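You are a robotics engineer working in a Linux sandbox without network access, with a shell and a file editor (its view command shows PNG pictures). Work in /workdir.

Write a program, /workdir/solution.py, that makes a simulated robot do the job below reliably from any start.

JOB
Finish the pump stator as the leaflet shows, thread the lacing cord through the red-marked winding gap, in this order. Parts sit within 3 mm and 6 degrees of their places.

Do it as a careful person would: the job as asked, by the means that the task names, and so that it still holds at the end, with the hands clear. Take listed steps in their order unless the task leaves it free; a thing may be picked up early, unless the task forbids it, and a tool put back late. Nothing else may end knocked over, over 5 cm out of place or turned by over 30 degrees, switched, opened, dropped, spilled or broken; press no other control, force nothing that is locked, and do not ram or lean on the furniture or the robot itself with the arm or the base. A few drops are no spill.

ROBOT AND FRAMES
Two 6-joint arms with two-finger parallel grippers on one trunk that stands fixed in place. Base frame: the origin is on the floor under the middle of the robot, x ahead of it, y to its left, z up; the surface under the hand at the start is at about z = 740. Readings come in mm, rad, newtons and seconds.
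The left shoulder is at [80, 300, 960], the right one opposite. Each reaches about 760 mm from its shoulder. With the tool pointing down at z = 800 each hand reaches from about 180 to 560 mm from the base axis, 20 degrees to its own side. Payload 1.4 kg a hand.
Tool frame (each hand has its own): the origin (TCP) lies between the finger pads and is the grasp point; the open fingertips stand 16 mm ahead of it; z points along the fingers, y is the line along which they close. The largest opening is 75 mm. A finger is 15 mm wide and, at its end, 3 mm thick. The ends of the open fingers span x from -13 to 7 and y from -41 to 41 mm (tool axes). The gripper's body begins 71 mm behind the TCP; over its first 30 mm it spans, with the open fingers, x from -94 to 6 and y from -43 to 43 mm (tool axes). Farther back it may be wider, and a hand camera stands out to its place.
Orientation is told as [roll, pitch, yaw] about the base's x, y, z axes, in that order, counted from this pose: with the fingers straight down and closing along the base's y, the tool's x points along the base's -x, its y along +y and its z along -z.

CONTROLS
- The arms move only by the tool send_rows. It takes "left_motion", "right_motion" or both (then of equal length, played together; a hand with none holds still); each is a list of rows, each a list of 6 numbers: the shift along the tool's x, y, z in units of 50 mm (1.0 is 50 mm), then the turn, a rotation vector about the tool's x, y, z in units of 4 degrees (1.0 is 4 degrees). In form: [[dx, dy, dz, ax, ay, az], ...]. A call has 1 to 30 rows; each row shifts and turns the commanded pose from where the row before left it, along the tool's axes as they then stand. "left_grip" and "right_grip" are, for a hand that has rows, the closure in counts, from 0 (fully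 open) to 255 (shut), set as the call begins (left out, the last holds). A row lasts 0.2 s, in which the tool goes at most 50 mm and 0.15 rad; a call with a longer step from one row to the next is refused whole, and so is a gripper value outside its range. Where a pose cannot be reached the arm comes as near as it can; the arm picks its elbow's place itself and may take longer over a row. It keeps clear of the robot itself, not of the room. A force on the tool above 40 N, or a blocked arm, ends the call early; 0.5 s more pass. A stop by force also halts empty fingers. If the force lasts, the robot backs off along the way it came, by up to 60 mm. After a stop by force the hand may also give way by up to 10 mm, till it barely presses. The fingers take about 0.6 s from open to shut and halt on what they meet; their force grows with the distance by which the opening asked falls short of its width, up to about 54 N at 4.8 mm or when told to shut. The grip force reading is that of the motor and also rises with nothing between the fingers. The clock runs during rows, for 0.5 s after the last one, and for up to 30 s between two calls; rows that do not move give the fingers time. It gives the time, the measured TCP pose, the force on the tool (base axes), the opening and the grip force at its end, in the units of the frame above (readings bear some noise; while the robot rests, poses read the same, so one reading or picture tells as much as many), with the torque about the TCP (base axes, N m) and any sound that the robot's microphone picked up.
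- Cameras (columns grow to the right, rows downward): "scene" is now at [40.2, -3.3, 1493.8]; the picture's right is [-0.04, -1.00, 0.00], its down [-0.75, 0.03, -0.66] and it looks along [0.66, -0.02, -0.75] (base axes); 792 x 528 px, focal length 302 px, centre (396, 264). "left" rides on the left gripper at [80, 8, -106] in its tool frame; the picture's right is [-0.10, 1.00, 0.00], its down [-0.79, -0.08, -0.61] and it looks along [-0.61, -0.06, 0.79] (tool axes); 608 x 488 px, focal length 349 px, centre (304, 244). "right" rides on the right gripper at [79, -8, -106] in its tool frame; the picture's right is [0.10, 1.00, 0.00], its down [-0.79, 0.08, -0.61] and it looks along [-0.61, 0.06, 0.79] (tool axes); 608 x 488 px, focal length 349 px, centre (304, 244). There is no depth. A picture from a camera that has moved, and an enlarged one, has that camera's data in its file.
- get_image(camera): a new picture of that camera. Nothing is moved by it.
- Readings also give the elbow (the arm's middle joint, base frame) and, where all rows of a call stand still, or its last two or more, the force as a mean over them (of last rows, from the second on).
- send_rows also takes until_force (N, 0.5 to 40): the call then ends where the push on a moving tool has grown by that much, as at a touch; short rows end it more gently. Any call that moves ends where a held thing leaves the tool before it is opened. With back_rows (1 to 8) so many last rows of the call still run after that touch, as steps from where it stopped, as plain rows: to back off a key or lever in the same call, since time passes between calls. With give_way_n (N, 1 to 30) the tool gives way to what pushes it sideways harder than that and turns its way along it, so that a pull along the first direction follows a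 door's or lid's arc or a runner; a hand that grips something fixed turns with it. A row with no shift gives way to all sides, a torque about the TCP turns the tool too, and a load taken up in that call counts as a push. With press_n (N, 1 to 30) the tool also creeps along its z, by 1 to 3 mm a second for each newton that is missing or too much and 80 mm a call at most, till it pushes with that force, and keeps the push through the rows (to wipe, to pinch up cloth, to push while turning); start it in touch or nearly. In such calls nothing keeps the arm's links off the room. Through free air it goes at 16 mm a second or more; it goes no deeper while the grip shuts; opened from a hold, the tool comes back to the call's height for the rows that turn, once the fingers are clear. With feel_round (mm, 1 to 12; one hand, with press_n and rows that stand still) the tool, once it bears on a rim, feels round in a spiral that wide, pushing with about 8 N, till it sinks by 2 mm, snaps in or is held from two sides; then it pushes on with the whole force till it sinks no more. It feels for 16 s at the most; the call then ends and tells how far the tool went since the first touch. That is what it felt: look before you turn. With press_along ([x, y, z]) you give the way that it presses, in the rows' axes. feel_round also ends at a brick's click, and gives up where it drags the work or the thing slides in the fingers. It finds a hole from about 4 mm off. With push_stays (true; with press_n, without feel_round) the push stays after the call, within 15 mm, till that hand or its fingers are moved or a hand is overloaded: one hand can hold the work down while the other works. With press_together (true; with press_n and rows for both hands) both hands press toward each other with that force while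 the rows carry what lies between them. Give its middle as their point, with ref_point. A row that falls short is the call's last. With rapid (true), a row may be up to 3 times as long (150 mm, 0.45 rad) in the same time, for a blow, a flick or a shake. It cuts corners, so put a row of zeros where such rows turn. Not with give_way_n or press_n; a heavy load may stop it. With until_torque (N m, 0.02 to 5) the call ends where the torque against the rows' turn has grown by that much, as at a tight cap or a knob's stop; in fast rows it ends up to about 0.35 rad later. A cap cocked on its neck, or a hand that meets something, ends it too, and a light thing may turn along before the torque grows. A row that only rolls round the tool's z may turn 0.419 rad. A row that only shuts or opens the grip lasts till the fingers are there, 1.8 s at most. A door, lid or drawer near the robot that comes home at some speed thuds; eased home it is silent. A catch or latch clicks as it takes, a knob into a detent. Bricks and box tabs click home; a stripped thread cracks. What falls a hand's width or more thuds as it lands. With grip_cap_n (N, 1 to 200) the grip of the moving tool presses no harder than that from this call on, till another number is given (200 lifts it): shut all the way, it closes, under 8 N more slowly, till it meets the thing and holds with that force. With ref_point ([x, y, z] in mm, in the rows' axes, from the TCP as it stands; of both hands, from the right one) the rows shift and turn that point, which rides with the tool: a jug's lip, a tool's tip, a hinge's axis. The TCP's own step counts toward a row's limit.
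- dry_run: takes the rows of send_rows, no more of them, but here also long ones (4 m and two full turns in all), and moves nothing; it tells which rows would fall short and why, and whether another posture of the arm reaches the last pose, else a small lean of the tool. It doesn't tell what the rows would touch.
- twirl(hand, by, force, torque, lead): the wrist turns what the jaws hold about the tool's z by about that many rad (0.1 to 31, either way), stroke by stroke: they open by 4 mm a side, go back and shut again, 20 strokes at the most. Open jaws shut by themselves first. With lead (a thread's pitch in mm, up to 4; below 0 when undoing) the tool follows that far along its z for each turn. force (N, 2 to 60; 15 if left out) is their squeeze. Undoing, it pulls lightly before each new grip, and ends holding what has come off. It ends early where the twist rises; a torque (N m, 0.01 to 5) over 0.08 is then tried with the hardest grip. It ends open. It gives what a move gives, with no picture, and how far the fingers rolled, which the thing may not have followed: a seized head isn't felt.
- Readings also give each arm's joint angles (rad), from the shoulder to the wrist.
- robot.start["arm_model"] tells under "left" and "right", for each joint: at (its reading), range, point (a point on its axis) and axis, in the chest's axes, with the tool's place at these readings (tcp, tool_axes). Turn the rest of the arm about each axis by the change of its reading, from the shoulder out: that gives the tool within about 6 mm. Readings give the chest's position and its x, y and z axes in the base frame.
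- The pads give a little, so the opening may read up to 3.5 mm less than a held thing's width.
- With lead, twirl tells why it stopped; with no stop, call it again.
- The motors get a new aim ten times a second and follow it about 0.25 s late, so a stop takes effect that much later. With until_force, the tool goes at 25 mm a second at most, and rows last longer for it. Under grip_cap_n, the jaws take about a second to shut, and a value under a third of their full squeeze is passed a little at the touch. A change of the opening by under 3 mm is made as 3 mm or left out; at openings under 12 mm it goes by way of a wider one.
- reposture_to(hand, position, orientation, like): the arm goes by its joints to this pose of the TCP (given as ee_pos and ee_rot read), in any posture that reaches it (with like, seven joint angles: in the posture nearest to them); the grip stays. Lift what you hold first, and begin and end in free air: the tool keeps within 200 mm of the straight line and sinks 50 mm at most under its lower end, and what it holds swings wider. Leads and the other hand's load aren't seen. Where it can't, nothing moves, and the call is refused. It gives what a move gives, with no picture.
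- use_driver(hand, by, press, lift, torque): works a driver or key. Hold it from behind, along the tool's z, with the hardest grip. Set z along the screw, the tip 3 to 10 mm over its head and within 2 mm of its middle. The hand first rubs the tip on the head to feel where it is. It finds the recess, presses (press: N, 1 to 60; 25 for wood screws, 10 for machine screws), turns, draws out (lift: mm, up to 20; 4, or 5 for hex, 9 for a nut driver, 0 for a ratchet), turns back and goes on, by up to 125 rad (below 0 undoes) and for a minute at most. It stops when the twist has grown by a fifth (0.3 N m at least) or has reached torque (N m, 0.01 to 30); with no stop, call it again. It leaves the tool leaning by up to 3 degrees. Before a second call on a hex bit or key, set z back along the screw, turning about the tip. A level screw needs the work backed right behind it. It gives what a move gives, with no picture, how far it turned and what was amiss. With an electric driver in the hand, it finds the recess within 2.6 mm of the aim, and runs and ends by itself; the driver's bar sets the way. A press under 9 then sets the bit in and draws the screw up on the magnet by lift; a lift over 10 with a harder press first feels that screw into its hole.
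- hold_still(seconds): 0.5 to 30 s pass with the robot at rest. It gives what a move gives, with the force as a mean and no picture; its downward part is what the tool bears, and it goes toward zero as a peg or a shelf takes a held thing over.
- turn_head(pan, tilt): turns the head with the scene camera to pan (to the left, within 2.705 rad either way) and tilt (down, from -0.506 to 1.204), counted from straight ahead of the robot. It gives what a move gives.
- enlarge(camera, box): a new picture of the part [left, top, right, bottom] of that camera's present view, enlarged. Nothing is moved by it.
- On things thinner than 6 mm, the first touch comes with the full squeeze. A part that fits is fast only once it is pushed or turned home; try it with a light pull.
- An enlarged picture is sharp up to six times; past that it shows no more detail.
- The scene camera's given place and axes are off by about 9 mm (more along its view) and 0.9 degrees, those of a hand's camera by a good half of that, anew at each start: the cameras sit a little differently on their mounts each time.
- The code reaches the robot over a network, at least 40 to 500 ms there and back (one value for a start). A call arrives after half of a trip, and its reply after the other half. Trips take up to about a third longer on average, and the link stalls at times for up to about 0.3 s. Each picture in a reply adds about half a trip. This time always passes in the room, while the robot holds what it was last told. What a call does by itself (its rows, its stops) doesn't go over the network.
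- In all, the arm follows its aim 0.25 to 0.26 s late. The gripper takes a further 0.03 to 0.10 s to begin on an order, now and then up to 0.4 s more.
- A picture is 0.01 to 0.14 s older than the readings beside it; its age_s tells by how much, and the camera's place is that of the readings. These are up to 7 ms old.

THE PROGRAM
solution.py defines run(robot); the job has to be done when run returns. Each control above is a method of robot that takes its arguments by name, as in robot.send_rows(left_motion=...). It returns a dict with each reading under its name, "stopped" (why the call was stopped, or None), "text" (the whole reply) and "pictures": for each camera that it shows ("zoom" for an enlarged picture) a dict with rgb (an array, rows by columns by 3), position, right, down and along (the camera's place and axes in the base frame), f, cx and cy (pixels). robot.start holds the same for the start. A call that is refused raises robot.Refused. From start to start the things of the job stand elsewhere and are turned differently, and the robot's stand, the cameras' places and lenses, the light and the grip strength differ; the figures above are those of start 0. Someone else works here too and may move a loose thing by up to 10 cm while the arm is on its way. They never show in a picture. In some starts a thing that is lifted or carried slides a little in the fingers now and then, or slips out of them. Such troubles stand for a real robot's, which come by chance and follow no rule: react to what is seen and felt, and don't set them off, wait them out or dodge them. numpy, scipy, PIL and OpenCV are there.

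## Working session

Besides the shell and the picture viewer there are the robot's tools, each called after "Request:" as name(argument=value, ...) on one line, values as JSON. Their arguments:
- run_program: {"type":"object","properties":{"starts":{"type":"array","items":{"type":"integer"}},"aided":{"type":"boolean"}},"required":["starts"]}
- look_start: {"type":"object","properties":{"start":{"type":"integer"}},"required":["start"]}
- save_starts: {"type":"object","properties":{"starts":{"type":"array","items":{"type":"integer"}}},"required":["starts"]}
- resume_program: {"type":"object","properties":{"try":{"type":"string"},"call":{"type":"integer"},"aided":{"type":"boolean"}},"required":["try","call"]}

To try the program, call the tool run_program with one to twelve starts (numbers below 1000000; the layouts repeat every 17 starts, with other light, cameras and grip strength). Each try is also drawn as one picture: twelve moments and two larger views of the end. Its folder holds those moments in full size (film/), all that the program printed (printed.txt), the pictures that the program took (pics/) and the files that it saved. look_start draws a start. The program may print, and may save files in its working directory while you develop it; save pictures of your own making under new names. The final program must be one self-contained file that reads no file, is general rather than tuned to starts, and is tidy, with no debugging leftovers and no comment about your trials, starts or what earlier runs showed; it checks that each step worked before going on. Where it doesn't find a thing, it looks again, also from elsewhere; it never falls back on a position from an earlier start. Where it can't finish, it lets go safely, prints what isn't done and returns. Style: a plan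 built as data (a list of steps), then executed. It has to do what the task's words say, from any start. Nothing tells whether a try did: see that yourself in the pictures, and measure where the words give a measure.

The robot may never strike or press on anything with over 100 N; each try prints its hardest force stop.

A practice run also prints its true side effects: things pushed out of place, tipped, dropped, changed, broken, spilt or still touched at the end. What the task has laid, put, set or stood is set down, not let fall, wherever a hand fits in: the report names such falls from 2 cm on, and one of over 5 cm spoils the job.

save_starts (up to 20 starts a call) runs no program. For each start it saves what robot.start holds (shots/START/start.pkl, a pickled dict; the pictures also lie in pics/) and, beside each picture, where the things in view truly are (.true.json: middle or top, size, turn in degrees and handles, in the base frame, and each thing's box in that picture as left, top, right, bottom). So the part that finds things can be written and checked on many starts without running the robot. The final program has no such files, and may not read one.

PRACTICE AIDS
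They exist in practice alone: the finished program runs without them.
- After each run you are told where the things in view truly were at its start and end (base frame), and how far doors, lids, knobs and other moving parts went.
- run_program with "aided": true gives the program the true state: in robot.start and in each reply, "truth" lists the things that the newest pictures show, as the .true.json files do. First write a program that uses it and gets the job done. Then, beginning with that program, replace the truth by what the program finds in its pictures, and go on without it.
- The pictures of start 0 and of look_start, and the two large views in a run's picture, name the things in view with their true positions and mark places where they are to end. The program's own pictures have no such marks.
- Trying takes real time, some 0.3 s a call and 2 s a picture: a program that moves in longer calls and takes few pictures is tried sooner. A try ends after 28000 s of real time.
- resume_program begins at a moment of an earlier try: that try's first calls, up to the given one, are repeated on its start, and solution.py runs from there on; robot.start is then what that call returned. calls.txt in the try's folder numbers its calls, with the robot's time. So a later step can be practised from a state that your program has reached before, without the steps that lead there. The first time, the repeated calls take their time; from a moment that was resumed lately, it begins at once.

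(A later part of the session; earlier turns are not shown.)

View /tmp/s.png

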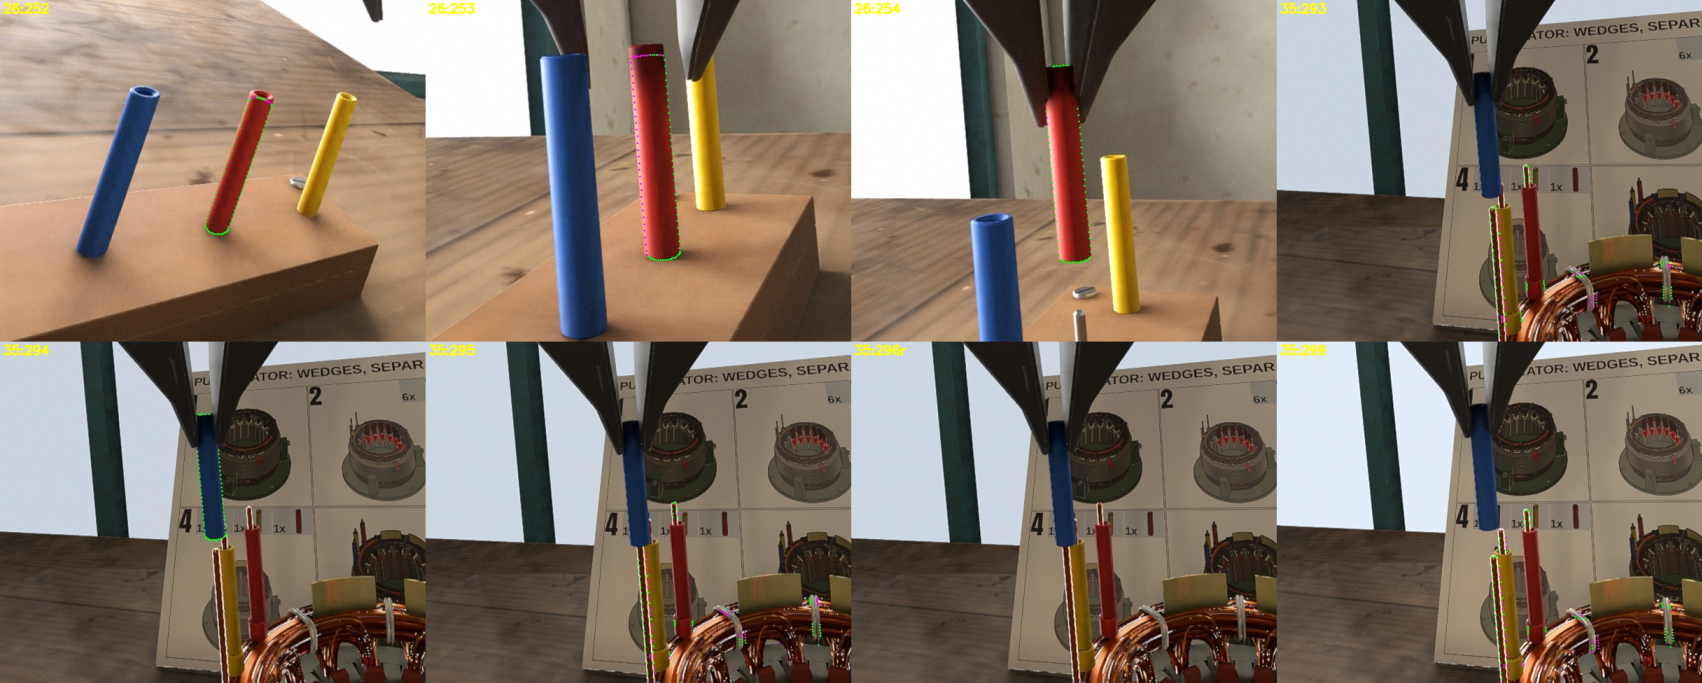

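```bash
cd /workdir/dev; ls; wc -l *.py; cat geom.py vision.py shapes.py
```

```text
__pycache__
arm.py
ba.py
bak
bench.py
body.py
build.py
calfit.py
calmodel.py
dbg.py
devlog.py
drive.json
drive.py
e1.py
e10.py
e11.py
e12.py
e2.py
e3.py
e4.py
e5.py
e6.py
e7.py
e8.py
e9.py
ed.py
eyes.py
feas.py
feas2.py
fing.py
geom.py
grips.py
hands.py
header.txt
job.py
kin.py
lace.py
lg
off.py
old_grips.py
old_work.py
ov.py
ov2.py
py
reach.py
resid.py
shapes.py
sheet.py
sm
vision.py
work.py
xl.py
xp1.py
   221 arm.py
    41 ba.py
   136 bench.py
   115 body.py
    30 build.py
    19 calfit.py
    43 calmodel.py
    14 dbg.py
    88 devlog.py
    29 drive.py
    19 e1.py
    11 e10.py
    37 e11.py
    13 e12.py
    23 e2.py
    23 e3.py
    26 e4.py
    35 e5.py
    37 e6.py
    29 e7.py
    57 e8.py
    41 e9.py
     4 ed.py
   231 eyes.py
    35 feas.py
    26 feas2.py
    28 fing.py
   114 geom.py
   305 grips.py
   298 hands.py
   101 job.py
    40 kin.py
   143 lace.py
    29 off.py
    38 old_grips.py
    74 old_work.py
     4 ov.py
    12 ov2.py
    37 reach.py
    29 resid.py
   301 shapes.py
    17 sheet.py
   299 vision.py
   242 work.py
    56 xl.py
    20 xp1.py
  3570 total
import collections
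import contextlib
import functools
import heapq
import itertools

import cv2
import numpy as np
from scipy.spatial.transform import Rotation

# ---------------------------------------------------------------- geometry

X, Y, Z = np.eye(3)
HERE = np.eye(4)
POINTING_DOWN = np.diag([-1.0, 1.0, -1.0])


def rot(vector):
    return cv2.Rodrigues(np.asarray(vector, float))[0]


def rotvec(R):
    return Rotation.from_matrix(R).as_rotvec()


def pose(R=np.eye(3), p=(0, 0, 0)):
    T = np.eye(4)
    T[:3, :3], T[:3, 3] = R, p
    return T


def shift(*p):
    return pose(p=np.ravel(p))


def turn(axis, degrees):
    return pose(rot(np.asarray(axis) * np.radians(degrees)))


def inv(T):
    return pose(T[:3, :3].T, -T[:3, :3].T @ T[:3, 3])


def squared(T):
    """T with the rounding errors taken out of its axes."""
    return pose(Rotation.from_matrix(T[:3, :3]).as_matrix(), T[:3, 3])


def apply(T, points):
    return np.asarray(points, float) @ T[:3, :3].T + T[:3, 3]


def unit(v):
    return v / np.maximum(np.linalg.norm(v, axis=-1, keepdims=True), 1e-9)


def nudged(T, twist):
    """T shifted by twist[:3] and turned about its own origin by twist[3:], in the outer axes."""
    return pose(rot(twist[3:]) @ T[:3, :3], T[:3, 3] + twist[:3])


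def twist_to(A, B):
    return np.r_[B[:3, 3] - A[:3, 3], rotvec(B[:3, :3] @ A[:3, :3].T)]


def apart(A, B):
    """Distance (mm) and angle (degrees) between two poses."""
    twist = twist_to(A, B)
    return np.linalg.norm(twist[:3]), np.degrees(np.linalg.norm(twist[3:]))


def tool_axes(heading, tilt):
    """The tool leaning from straight down by tilt toward heading (degrees), closing level."""
    return turn(Z, heading) @ turn(Y, -tilt) @ pose(POINTING_DOWN)


def headed(way):
    """A frame with x along this way and y level."""
    level = unit(np.cross(Z, way))
    return pose(np.column_stack([way, level, np.cross(way, level)]))


def station(angle, radius=0.0, z=0.0):
    """A frame on the stator: x points outward, y along the circle, z up."""
    return turn(Z, angle) @ shift(radius, 0, z)


def spread(mm, degrees):
    return np.r_[np.ones(3) * mm, np.ones(3) * np.radians(degrees)]


def cross_matrix(v):
    return np.cross(np.eye(3), v)


def leverage(T, point):
    """How a pose at this point, fixed to frame T, moves with a twist in T's own axes."""
    R = T[:3, :3]
    return np.block([[R, -cross_matrix(point - T[:3, 3]) @ R], [np.zeros((3, 3)), R]])


def box_distance(points, middle, half):
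    beyond = np.abs(points - middle) - half
    return np.linalg.norm(np.maximum(beyond, 0), axis=-1) + np.minimum(beyond.max(-1), 0)


def rod_distance(points, a, b, radius):
    a, way = np.asarray(a, float), np.subtract(b, a)
    along = np.clip((points - a) @ way / (way @ way), 0, 1)
    return np.linalg.norm(points - a - along[..., None] * way, axis=-1) - radius


def line(a, b, step):
    return np.linspace(a, b, int(np.linalg.norm(np.subtract(b, a)) / step) + 2)
from geom import *

# ---------------------------------------------------------------- fitting outlines to pictures

# A cue weighs a pixel's four shades so that the inside of an edge scores high.
DARK, DIM = (-0.6, -0.25, -0.15, 0), (-1.6, -0.2, -0.2, 0)
RED, BLUE, YELLOW = (1.3, -1.3, 0, 0), (-0.8, 0, 0.8, 0), (0, 1.0, -1.0, 0)
COPPER, WHITE, STRAW, EITHER = (0.8, 0, -0.8, 0), (-0.6, 0, 0.8, 0), (0, 0, 0, 1.0), (0, 0, 0, 0)


def shades(rgb):
    """The logarithms of red, green and blue, and the likeness to pale yellow paper, which the sun may bleach to white."""
    levels = np.log(rgb + 12)
    warm, yellow = levels[..., 0] - levels[..., 1], levels[..., 1] - levels[..., 2]
    straw = np.maximum(yellow - np.abs(warm - 0.05) - 1.5 * np.maximum(warm - 0.3, 0) - 0.05, 0)
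    glare = np.clip((rgb[..., :2].min(-1) - 215) / 30, 0, 1)
    return np.concatenate([levels, (1.5 * straw + 0.25 * glare)[..., None]], -1)


class View:
    """A picture with its camera's pose (x right, y down, z along)."""

    def __init__(self, picture, T=None):
        self.rgb = np.asarray(picture["rgb"])
        self.plain = self.rgb.astype(np.float32)
        self.shades = shades(self.plain)
        self.f, self.centre = picture["f"], np.array([picture["cx"], picture["cy"]]) - 0.5
        axes = np.column_stack([picture[k] for k in ("right", "down", "along")])
        self.told = pose(Rotation.from_matrix(axes).as_matrix(), picture["position"])
        self.T = self.told if T is None else T
        self.size = np.array(self.rgb.shape[1::-1])
        self.screens, self.blurred = [], {}

    def project(self, points):
        local = apply(inv(self.T), points)
        depth = np.maximum(local[..., 2], 1.0)
        return self.centre + self.f * local[..., :2] / depth[..., None], depth

    def ray(self, pixel):
        xy = (np.asarray(pixel, float) - self.centre) / self.f
        return unit(np.concatenate([xy, np.ones_like(xy[..., :1])], -1) @ self.T[:3, :3].T)

    def at_height(self, pixel, z):
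        ray, eye = self.ray(pixel), self.T[:3, 3]
        return eye + ray * ((z - eye[2]) / ray[..., 2])[..., None]

    def frames(self, points, border=4):
        pixels, depth = self.project(points)
        return ((pixels > border) & (pixels < self.size - 1 - border)).all(-1) & (depth > 20)

    def shows(self, points):
        shown = self.frames(points)
        for screen in self.screens:
            shown[shown] = ~hidden(points[shown], self.T[:3, 3], screen)
        return shown


def hidden(points, eye, solid):
    """Which of the points have something solid on the way to the eye."""
    if not len(points):
        return np.zeros(0, bool)
    span = np.linalg.norm(eye - points, axis=1)
    steps = np.r_[np.arange(2, 20, 1.5), np.arange(20, 150, 3.0), np.arange(150, 420, 9.0)]
    steps = steps[steps < span.max() - 20]
    spots = points[:, None] + unit(eye - points)[:, None] * steps[:, None]
    return (solid(spots.reshape(-1, 3)).reshape(spots.shape[:2]) & (steps < span[:, None] - 20)).any(1)


def sample(image, pixels):
    flat = pixels.reshape(-1, pixels.shape[-2], 2).astype(np.float32)
    values = cv2.remap(image, flat, None, cv2.INTER_LINEAR, borderMode=cv2.BORDER_REPLICATE)
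    return values.reshape(pixels.shape[:-1] + image.shape[2:])


def edge(a, b, outward, cue, step=1.5):
    """Rows of point, direction, outward direction and cue along a straight edge."""
    a, b = np.asarray(a, float), np.asarray(b, float)
    count = max(1, int(np.linalg.norm(b - a) / step))
    points = a + (b - a) * ((np.arange(count) + 0.5) / count)[:, None]
    return np.hstack([points, np.tile(np.r_[unit(b - a), outward, cue], (count, 1))])


def arc(radius, z, outward, cue, step, span=(0, 360), centre=(0, 0)):
    """The same along a level arc; outward is given as (radial, upward)."""
    count = max(1, int(np.radians(span[1] - span[0]) * radius / step))
    angles = np.radians(span[0] + (span[1] - span[0]) * (np.arange(count) + 0.5) / count)
    radial = np.c_[np.cos(angles), np.sin(angles), np.zeros(count)]
    return np.hstack([radial * radius + np.r_[centre, z], np.cross(Z, radial),
                      radial * outward[0] + Z * outward[1], np.tile(cue, (count, 1))])


def moved(T, edges):
    R = T[:3, :3]
    return np.hstack([apply(T, edges[:, :3]), edges[:, 3:6] @ R.T, edges[:, 6:9] @ R.T, edges[:, 9:]])


def flanks(eye, centre, radius, low, high, cue, step=1.5):
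    """The two contour lines of an upright cylinder."""
    toward = np.r_[eye[:2] - centre[:2], 0]
    lean = radius / np.linalg.norm(toward)
    rows = []
    for side in (-1, 1):
        normal = unit(toward) * lean + side * np.cross(Z, unit(toward)) * np.sqrt(max(1 - lean ** 2, 0))
        foot = np.r_[centre[:2], 0] + normal * radius
        rows.append(edge(foot + Z * low, foot + Z * high, normal, cue, step))
    return np.vstack(rows)


def contour(corners, eye, cue, steps=(1.2, 0.6)):
    """The contour of the convex body with these corners; steps are for long and for short edges."""
    middle = corners.mean(0)
    sight = unit(middle - eye)
    across = unit(np.cross(sight, (0.31, 0.52, 0.8)))
    rays = corners - eye
    flat = np.c_[rays @ across, rays @ np.cross(sight, across)] / (rays @ sight)[:, None]
    ring = corners[cv2.convexHull((flat * 1000).astype(np.float32), returnPoints=False)[:, 0]]
    rows = []
    for a, b in zip(ring, np.roll(ring, -1, 0)):
        outward = unit(np.cross(a - eye, b - eye))
        rows.append(edge(a, b, outward * np.sign(outward @ (a - middle)), cue, steps[int(np.linalg.norm(b - a) < 12)]))
    return np.vstack(rows)


def outline(pieces, eye, cue):
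    """The outline of several convex bodies together."""
    contours = [contour(corners, eye, cue) for corners in pieces]
    rows = np.vstack(contours)
    beside = rows[:, :3] + 0.15 * rows[:, 6:9] - eye
    return rows[~np.any([(beside @ each[:, 6:9].T < 0).all(1) for each in contours], 0)]


def image_edges(view, edges):
    """Pixels of edge points and their outward unit normals in the picture."""
    pixels, depth = view.project(edges[:, :3])
    along = unit(view.project(edges[:, :3] + 0.1 * edges[:, 3:6])[0] - pixels)
    normals = np.c_[along[:, 1], -along[:, 0]]
    outward = view.project(edges[:, :3] + 0.1 * edges[:, 6:9])[0] - pixels
    return pixels, normals * np.where((normals * outward).sum(1) < 0, -1, 1)[:, None], depth


def contrast(difference, cues):
    """How well a step in colour (inside less outside) suits each edge's cue."""
    signed = np.einsum("n...c,nc->n...", difference, cues)
    unsigned = np.abs(difference[..., :3]).mean(-1)
    free = ~cues.any(1).reshape((-1,) + (1,) * (signed.ndim - 1))
    return np.maximum(np.where(free, unsigned, signed), 0)


def saturated(strength):
    return strength / (strength + 0.25)


def falls(profile):
    """The drop from inside to outside at each place along profiles across edges."""
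    return (2 * (profile[:, 2:-4] + profile[:, 1:-5] - profile[:, 4:-2] - profile[:, 5:-1])
            + profile[:, :-6] - profile[:, 6:]) / 5


def seek_edges(view, edges, reach):
    """For each edge point, the offset (pixels) to the likeliest step within reach, and its strength."""
    pixels, normals, _ = image_edges(view, edges)
    pitch = max(0.5, reach / 12)
    half = int(np.ceil(reach / pitch)) + 18
    offsets = np.arange(-half, half + 1) * pitch
    along = np.c_[normals[:, 1], -normals[:, 0]]
    lines = pixels[:, None] + normals[:, None] * offsets[:, None]
    profile = sum(sample(view.plain, lines + along[:, None] * k) for k in (-2, -1, 0, 1, 2)) / 5
    steps = contrast(falls(shades(profile)), edges[:, 9:])
    # The soft border of a shadow goes on falling to both sides; a true edge does not.
    steps = saturated(np.maximum(steps[:, 10:-10] - np.minimum(steps[:, :-20], steps[:, 20:]), 0))
    profile, offsets = profile[:, 10:-10], offsets[13:-13]
    here = steps[:, 4:-4]
    merit = here * (here >= steps[:, 3:-5]) * (here > steps[:, 5:-3]) * np.exp(-0.5 * (offsets[4:-4] / (0.6 * reach)) ** 2)
    rows, best = np.arange(len(edges)), merit.argmax(1) + 4
    strength = np.where(merit.max(1) > 0, steps[rows, best], 0)
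    # Logarithms draw an edge toward its darker side, so its exact place is read from plain values.
    drops = falls(profile)
    drops = np.einsum("nkc,nc->nk", drops, unit(drops[rows, best]))
    for _ in range(3):
        best = best - 1 + np.argmax([drops[rows, best + k] for k in (-1, 0, 1)], 0)
    a, b, c = (drops[rows, best + k] for k in (-1, 0, 1))
    fine = 0.5 * (a - c) / np.minimum(a - 2 * b + c, -1e-6)
    return offsets[best] + np.clip(fine, -0.5, 0.5) * pitch, strength


def seen_edges(shape, T, view):
    """The edges of a shape at pose T that the view shows, in the shape's frame."""
    eye = apply(inv(T), view.T[:3, 3])
    edges = shape.edges(eye)
    endwise = np.abs((unit(eye - edges[:, :3]) * edges[:, 3:6]).sum(1))
    edges = edges[endwise < (0.95 if 2 * (endwise < 0.95).sum() > len(edges) else 0.998)]
    return edges[view.shows(apply(T, edges[:, :3]))]


# A fitted pose, the share of its edges that were found, their number, the pose's covariance,
# and a finer measure than the share by which to compare fits.
Fit = collections.namedtuple("Fit", "T share count covariance merit", defaults=(0.0, 0, None, 0.0))


def refine(shape, views, T, doubt, reaches=(10, 6, 4, 2.5, 2), prior=None):
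    """Pull the shape's edges onto the pictures' edges; doubt tells how far it may stray from prior."""
    prior = T if prior is None else prior
    stiffness = np.diag(1 / doubt ** 2) if doubt.ndim == 1 else np.linalg.inv(doubt)
    result = Fit(T)
    for reach in reaches:
        matches = []
        for view in views:
            local = seen_edges(shape, T, view)
            if len(local) >= 4:
                edges = moved(T, local)
                pixels, normals, _ = image_edges(view, edges)
                offsets, strength = seek_edges(view, edges, reach)
                matches.append((view, local[:, :3], normals, (pixels * normals).sum(1) + offsets, strength))
        if not matches:
            return result
        strength = np.concatenate([match[4] for match in matches])
        for scale in (reach, reach / 2, reach / 3, max(reach / 5, 0.5)):
            rows, misses = [], []
            for view, local, normals, found, _ in matches:
                points = apply(T, local)
                pixels, depth = view.project(points)
                lean = -(normals * (pixels - view.centre)).sum(1) / view.f
                push = (np.c_[normals, lean] @ view.T[:3, :3].T) * (view.f / depth)[:, None]
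                rows.append(np.hstack([push, np.cross(points - T[:3, 3], push)]))
                misses.append(found - (pixels * normals).sum(1))
            rows, misses = np.vstack(rows), np.concatenate(misses)
            weights = np.where(strength > 0.15, strength, 0) / (1 + (misses / scale) ** 2) ** 2
< truncated lines 444-509 >
... left), np.float32)
    ways = np.round(np.arctan2(normals[:, 1], normals[:, 0]) * 8 / np.pi).astype(int) % 16
    for (column, row), way in zip(np.clip((pixels - centre) / 2 + 150, 0, 300).round().astype(int), ways):
        score += slopes[way][row:row + len(score), column + left:column + right]
    rows, columns = np.nonzero(score == cv2.dilate(score, np.ones((15, 15), np.uint8)))
    return [(score[rows[k], columns[k]] / len(ways), view.at_height((2 * (left + columns[k]), 2 * rows[k]), middle[2]) - middle)
            for k in np.argsort(-score[rows, columns])[:count]]
from vision import *

# ---------------------------------------------------------------- the stator and its parts

BENCH = -95.0


class Stator:
    """Its frame has the origin in the middle of the stack's top and x toward the open slots."""

    PITCH = 22.5
    BORE, TOOTH, OUTSIDE = 40.9, 6.23, 75.0
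    RING = (50.0, 70.0, 16.0, 31.0)
    SLOT, WEDGE_TOP, WEDGE_REST = 44.4, 11.0, 9.0
    GROOVE, GROOVE_FLOOR, GROOVE_PLAY = 60.0, 18.5, 1.25
    LEAD, COLLAR_TOP, LEAD_TOP, COLLAR, WIRE = 66.0, 39.0, 93.0, 4.25, 1.4
    LEADS = {"blue": 112.5, "yellow": 90.0, "red": 67.5}
    OPEN_SLOTS = (-56.25, -33.75, -11.25, 11.25, 33.75, 56.25)
    POCKETS = (22.5, -22.5, -67.5)
    TIES = (45, 0, -45, -90, 135, 157.5, 180, -157.5)
    GAP, KNOT = -135.0, (-63.0, -33.0, 24.0)
    MARK = (4.55, 16.5, 62.0)
    POSTS = (180, 60, -60)
    TIE = (1.8, 49.0, 71.0, 32.0)

    def __init__(self):
        self.spots = np.vstack([line(station(angle, self.LEAD, 36)[:3, 3], station(angle, self.LEAD, 92)[:3, 3], 3)
                                for angle in self.LEADS.values()])
        self.wedged = {a for a in np.arange(-168.75, 180, self.PITCH) if a not in self.OPEN_SLOTS}

    def solid(self, points):
        x, y, z = points.T
        radius, angle = np.hypot(x, y), np.degrees(np.arctan2(y, x))
        beside = np.abs(np.radians(angle % self.PITCH - self.PITCH / 2)) * radius
        inner, outer, low, high = self.RING
        stack = (z < -0.3) & (radius > self.BORE + 0.8) & (radius < self.OUTSIDE - 0.4)
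        ring = ((radius - (inner + outer) / 2) / 10.8) ** 4 + ((z - (low + high) / 2) / 8.3) ** 4 < 1
        legs = (z > 0) & (z < high - 5) & (radius > 48.5) & (radius < 61) & (beside < 4.3 + np.maximum(z - 8, 0) / 2)
        wedges = (z < self.WEDGE_TOP - 0.4) & (np.abs(radius - self.SLOT) < 1.2) & (beside < 4.2)
        return stack | ring | legs | (wedges & np.isin(self.slot_of(points), list(self.wedged)))

    def distance(self, points):
        flat = np.c_[np.hypot(points[:, 0], points[:, 1]), points[:, 2]]
        found = [box_distance(flat, (58, -45), (17, 45)), box_distance(flat, (60, 23.5), (6.5, 4)) - 4.5,
                 box_distance(flat, (54, 8), (7, 8)), box_distance(flat, (47, -91), (47, 4))]
        found += [box_distance(apply(inv(station(angle)), points), (85, 0, -58), (12, 10, 35)) for angle in self.POSTS]
        found.append(self.lead_distance(points))
        found.append(np.where(np.isin(self.slot_of(points), list(self.wedged)),
                              box_distance(flat, (self.SLOT, 0), (1.6, self.WEDGE_TOP)), np.inf))
        return np.min(found, 0)

    def lead_distance(self, points):
        feet = [station(angle, self.LEAD)[:3, 3] for angle in self.LEADS.values()]
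        return np.min([rod_distance(points, foot + Z * 31, foot + Z * top, radius)
                       for foot in feet for top, radius in ((self.LEAD_TOP - 1.5, 1.5), (36, self.COLLAR))], 0)

    def slot_of(self, points):
        return (np.degrees(np.arctan2(points[:, 1], points[:, 0])) // self.PITCH + 0.5) * self.PITCH

    def features(self, eye):
        """The edges of teeth, wedges, leads, the red mark, ties and the stack that face the eye."""
        def facing(T, sign):
            return sign * apply(inv(T), eye)[0] > 0.3 * np.linalg.norm(eye[:2] - T[:2, 3])

        for angle in np.arange(0, 360, self.PITCH):
            T, w = station(angle, self.BORE), self.TOOTH
            if facing(T, -1):
                yield moved(T, edge((0, 1 - w, 0), (0, w - 1, 0), Z, DARK, 1.2))
                for side in (-1, 1):
                    yield moved(T, edge((0, side * w, -1), (0, side * w, -25), side * Y, DIM, 2))
        for angle in self.wedged:
            T = station(angle, self.SLOT)
            yield moved(T, box_edges(apply(inv(T), eye), (1.5, 4.5), 2, self.WEDGE_TOP, RED, foot=False))
        for colour, angle in self.LEADS.items():
            centre = station(angle, self.LEAD)[:3, 3]
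            cue = {"blue": BLUE, "yellow": (-1.0, 1.4, -0.3, 0), "red": (0.4, -1.4, 1.0, 0)}[colour]
            yield flanks(eye, centre, self.COLLAR, self.COLLAR_TOP - 7, self.COLLAR_TOP - 1, cue, 0.7)
            yield flanks(eye, centre, self.WIRE, self.COLLAR_TOP + 3, self.LEAD_TOP - 2, EITHER, 2)
            away = unit(np.r_[centre[:2] - eye[:2], 0]) * np.sign(eye[2] - self.LEAD_TOP)
            top, across = centre + Z * self.LEAD_TOP + away * 0.8, np.cross(Z, away) * 0.5
            yield edge(top - across, top + across, Z + away, EITHER, 0.2)
        half, drop, start = self.MARK
        for radius, sign in ((self.OUTSIDE + 0.1, 1), (self.BORE - 0.1, -1)):
            T = station(self.GAP, radius)
            if facing(T, sign):
                for side in (-1, 1):
                    yield moved(T, edge((0, side * half, -1), (0, side * half, 1 - drop), side * Y, RED, 1))
                yield moved(T, edge((0, 1 - half, -drop), (0, half - 1, -drop), -Z, RED, 0.4))
        if eye[2] > 15:
            T = station(self.GAP)
            yield moved(T, edge((start, 1 - half, 0), (start, half - 1, 0), -X, RED, 0.6))
            for side in (-1, 1):
                yield moved(T, edge((start + 1, side * half, 0), (74, side * half, 0), side * Y, RED, 1))
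            rim = arc(self.OUTSIDE, 0, (1, 0), EITHER, 3)
            yield rim[(unit(eye - rim[:, :3]) * rim[:, 6:9]).sum(1) < 0]
        for angle in self.TIES:
            T = station(angle)
            half, inner, outer, top = self.TIE
            sight = unit(apply(inv(T), eye) - (60, 0, top))
            for side in (-1, 1):
                if sight[2] > 0.3 and abs(sight[1]) < 1.2 * sight[2]:
                    yield moved(T, edge((56, side * half, top), (64, side * half, top), side * Y, WHITE, 1.2))
                for radius, sign in ((inner, -1), (outer, 1)):
                    if sign * sight[0] > 0.6:
                        yield moved(T, edge((radius, side * half, 20), (radius, side * half, 27), side * Y, WHITE, 1.2))
        if np.hypot(*eye[:2]) > self.OUTSIDE + 5:
            yield flanks(eye, np.zeros(3), self.OUTSIDE, -25, -1, EITHER, 1.5)

    def edges(self, eye):
        rows = np.vstack(list(self.features(eye)))
        return rows[~hidden(rows[:, :3], eye, self.solid)]


def box_edges(eye, half, low, high, cue, foot=True, trim=0.8, step=1.5):
    """The contour of an upright box."""
    lows, highs = np.r_[-half[0], -half[1], low], np.r_[half[0], half[1], high]
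    rows = []
    for along in range(3):
        i, j = (along + 1) % 3, (along + 2) % 3
        for si in (-1, 1):
            for sj in (-1, 1):
                corner = np.where(np.eye(3)[i] * si + np.eye(3)[j] * sj > 0, highs, lows)
                on_foot = along != 2 and corner[2] == low
                if ((eye[i] - corner[i]) * si > 0) != ((eye[j] - corner[j]) * sj > 0) and (foot or not on_foot):
                    a, b = corner.copy(), corner.copy()
                    a[along], b[along] = lows[along] + trim, highs[along] - trim
                    rows.append(edge(a, b, np.eye(3)[i] * si + np.eye(3)[j] * sj, cue, step))
    return np.vstack(rows) if rows else np.zeros((0, 13))


def level_ring(half, z):
    return np.array([(x * half[0], y * half[1], z) for x in (-1, 1) for y in (-1, 1)])


class Part:
    """A loose part. Its frame has the origin at the end that goes in first, and z along its length.

    In its rack, which is RACK high, that end stands FOOT over the bench. SHOWN is the stretch that shows when it is in place.
    It may lie at any of the ROLLS; LOOKALIKES are the turns that can't be told from afar then. A search is SURE at that rating.
    """

    TURNS, ROLLS, LOOKALIKES, CORD, SURE = (0, 180), (0,), (HERE, turn(Z, 90)), np.inf, 0.45
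    seated = lost = False

    def __init__(self, T, racked=False):
        self.T, self.racked = T, racked
        self.middle = Z * self.LENGTH / 2
        self.half = np.r_[self.HALF, self.LENGTH / 2]
        self.spots = np.vstack([line(corner, corner + Z * self.LENGTH, 4) for corner in level_ring(self.HALF, 0)])

    @classmethod
    def symmetries(cls):
        return [flip @ turn(Z, angle) for flip in (HERE, shift(Z * cls.LENGTH) @ turn(X, 180)) for angle in cls.TURNS]

    def twins(self):
        """The poses that this part may be taken to have; one from a rack keeps its sides as they are."""
        return [self.T] if self.racked else [self.T @ S for S in self.symmetries()]

    def edges(self, eye):
        return contour(self.CORNERS, eye, self.CUE)

    def distance(self, points):
        return box_distance(points, self.middle, self.half)

    @classmethod
    def lying(cls, roll=0):
        """Its pose when it lies level with its middle at the origin and its leading end toward x."""
        return turn(Y, -90) @ turn(Z, roll) @ shift(-Z * cls.LENGTH / 2)

    def favour(self, view, T):
        """What else in a picture speaks for this pose."""
        return 0.0

    @property
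    def centre(self):
        return apply(self.T, self.middle)

    def spine(self, low, high):
        return line(Z * low, Z * high, 3)


class Wedge(Part):
    NAME, CUE, HALF, LENGTH = "slot wedge", (1.0, -1.4, 0, 0), (1.5, 4.5), 62.0
    FOOT, RACK, SHOWN = 8.0, 28.0, (55, 62)
    CORNERS = np.vstack([level_ring((1, 3.5), 0), level_ring(HALF, 2), level_ring(HALF, 60), level_ring((1, 3.5), 62)])


class Sleeve(Part):
    HALF, LENGTH = (3.8, 3.8), 45.0
    FOOT, RACK, SHOWN, LOOKALIKES = 20.0, 20.0, (10, 45), (HERE,)
    CORNERS = np.array([station(angle, radius, z)[:3, 3] for angle in range(0, 360, 15)
                        for radius, z in ((3.4, 0), (3.82, 0.4), (3.82, 44.6), (3.4, 45))])

    def edges(self, eye):
        return contour(self.CORNERS, eye, self.CUE, (1.5, 0.3))

    def twins(self):
        return [T @ turn(Z, angle) for T in super().twins()[::2] for angle in range(0, 360, 15)]

    def distance(self, points):
        return box_distance(np.c_[np.hypot(points[:, 0], points[:, 1]), points[:, 2]], (0, 22.5), (3.8, 22.5))


class BlueSleeve(Sleeve):
    NAME, CUE, COLOUR = "blue sleeve", BLUE, "blue"


class YellowSleeve(Sleeve):
    NAME, CUE, COLOUR, SURE = "yellow sleeve", YELLOW, "yellow", 0.36


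class RedSleeve(Sleeve):
    NAME, CUE, COLOUR, SURE = "red sleeve", RED, "red", 0.55


class Separator(Part):
    """A thin sheet, bent round a centre that lies on its -x."""

    NAME, CUE, HALF, LENGTH = "phase separator", STRAW, (0.5, 17.0), 28.0
    FOOT, RACK, SHOWN = 12.0, 20.0, (20, 28)
    RADIUS, SPAN, TURNS, SURE = 60.0, 16.3, (0,), 0.3
    # Their rack goes on in a plate with the bodkin's two rests: middles, from the last separator, and half sizes.
    RACK_END = (((-1, 31, 10), (25, 7, 10)), ((-1, 82, 2), (14, 44, 2)), ((-1, 77, 7), (10, 3, 7)), ((-1, 117, 7), (10, 3, 7)))

    def __init__(self, T, racked=False):
        super().__init__(T, racked)
        self.spots = np.array([self.on_sheet(angle, z) for angle in np.linspace(-self.SPAN, self.SPAN, 9)
                               for z in np.linspace(0, self.LENGTH, 6)])
        joints = np.array([[self.on_sheet(angle, z, out) for z in (0, self.LENGTH) for out in (-self.HALF[0], self.HALF[0])]
                           for angle in np.linspace(-self.SPAN, self.SPAN, 6)])
        self.pieces = np.concatenate([joints[:-1], joints[1:]], 1)

    def on_sheet(self, angle, z, out=0.0):
        return station(angle, self.RADIUS + out, z)[:3, 3] - X * self.RADIUS

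    def spine(self, low, high):
        return self.spots[(self.spots[:, 2] >= low) & (self.spots[:, 2] <= high)]

    def edges(self, eye):
        return outline(self.pieces, eye, self.CUE)

    def distance(self, points):
        x, y, z = (points + X * self.RADIUS).T
        return box_distance(np.c_[np.hypot(x, y) - self.RADIUS, np.arctan2(y, x) * self.RADIUS, z], self.middle, self.half)


class Bodkin(Part):
    """Its point leads; the cord leaves its other end and reaches CORD mm from the knot on the stator."""

    NAME, CUE, HALF, LENGTH, CORD = "lacing bodkin", YELLOW, (1.5, 2.5), 58.0, 270.0
    SHOWN, ROLLS, EYE = (0, 15), (0, 90), 54.0
    LOOKALIKES = [flip @ turn(Z, roll) for flip in (HERE, shift(Z * LENGTH) @ turn(X, 180)) for roll in range(0, 360, 90)]
    CORNERS = np.vstack([level_ring((1.35, 0.15), 0.4), level_ring((1.35, 2.3), 8), level_ring((1.35, 2.3), 57.9)])

    @classmethod
    def symmetries(cls):
        return [turn(Z, angle) for angle in cls.TURNS]

    def twins(self):
        return [self.T]

    @property
    def tail(self):
        return apply(self.T, Z * self.LENGTH)

    @property
    def width(self):
        """Its width as it lies, flat or on edge."""
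        return 2 * self.HALF[int(abs(self.T[2, 0]) > 0.7)]

    def edges(self, eye):
        rows = [contour(self.CORNERS, eye, self.CUE, (1.5, 0.6)), flanks(eye, np.zeros(3), 0.95, 60, 63, WHITE, 0.5)]
        sight = unit(eye - self.middle)
        if (np.abs(sight[:2]) * self.HALF[::-1] > 0.55).all():
            crease = np.r_[np.sign(sight[:2]) * (1.35, 2.3), 0]
            rows.append(edge(crease + Z * 9, crease + Z * 56, crease, EITHER))
        if unit(eye - Z * self.EYE)[0] > 0.3:
            rows.append(moved(shift(self.HALF[0], 0, self.EYE) @ turn(Y, 90), arc(1.1, 0, (1, 0), (-0.8, -0.2, 0.6, 0), 0.35)))
        return np.vstack(rows)

    def favour(self, view, T):
        """The white cord tells its tail from its point."""
        fan = np.array([[(x * k, y * k, 32 + k) for k in range(6)] for x in (-0.5, 0, 0.5) for y in (-0.5, 0, 0.5)])
        tail, point = (sample(view.shades, view.project(apply(T, self.middle + fan * way))[0])[..., 2].mean(1).max() for way in (1, -1))
        return 0.3 * np.tanh(2 * (tail - point))


class Rests:
    """The bodkin's two rests and their plate, given as boxes."""

    def __init__(self, boxes):
        self.boxes = boxes

    def edges(self, eye):
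        rows = []
        for (middle, half), (along, i, j) in itertools.product(self.boxes, ((X, Y, Z), (Y, X, Z), (Z, X, Y))):
            for one, other in itertools.product((i, -i), (j, -j) if along is Z else (j,)):
                corner, way = middle + (half - 0.2) * (one + other), along * (half - 1)
                if max((eye - corner) @ one, (eye - corner) @ other) > 0:
                    rows.append(edge(corner - way, corner + way, one + other, EITHER, 1 + half[1] / 40))
        return np.vstack(rows)
```

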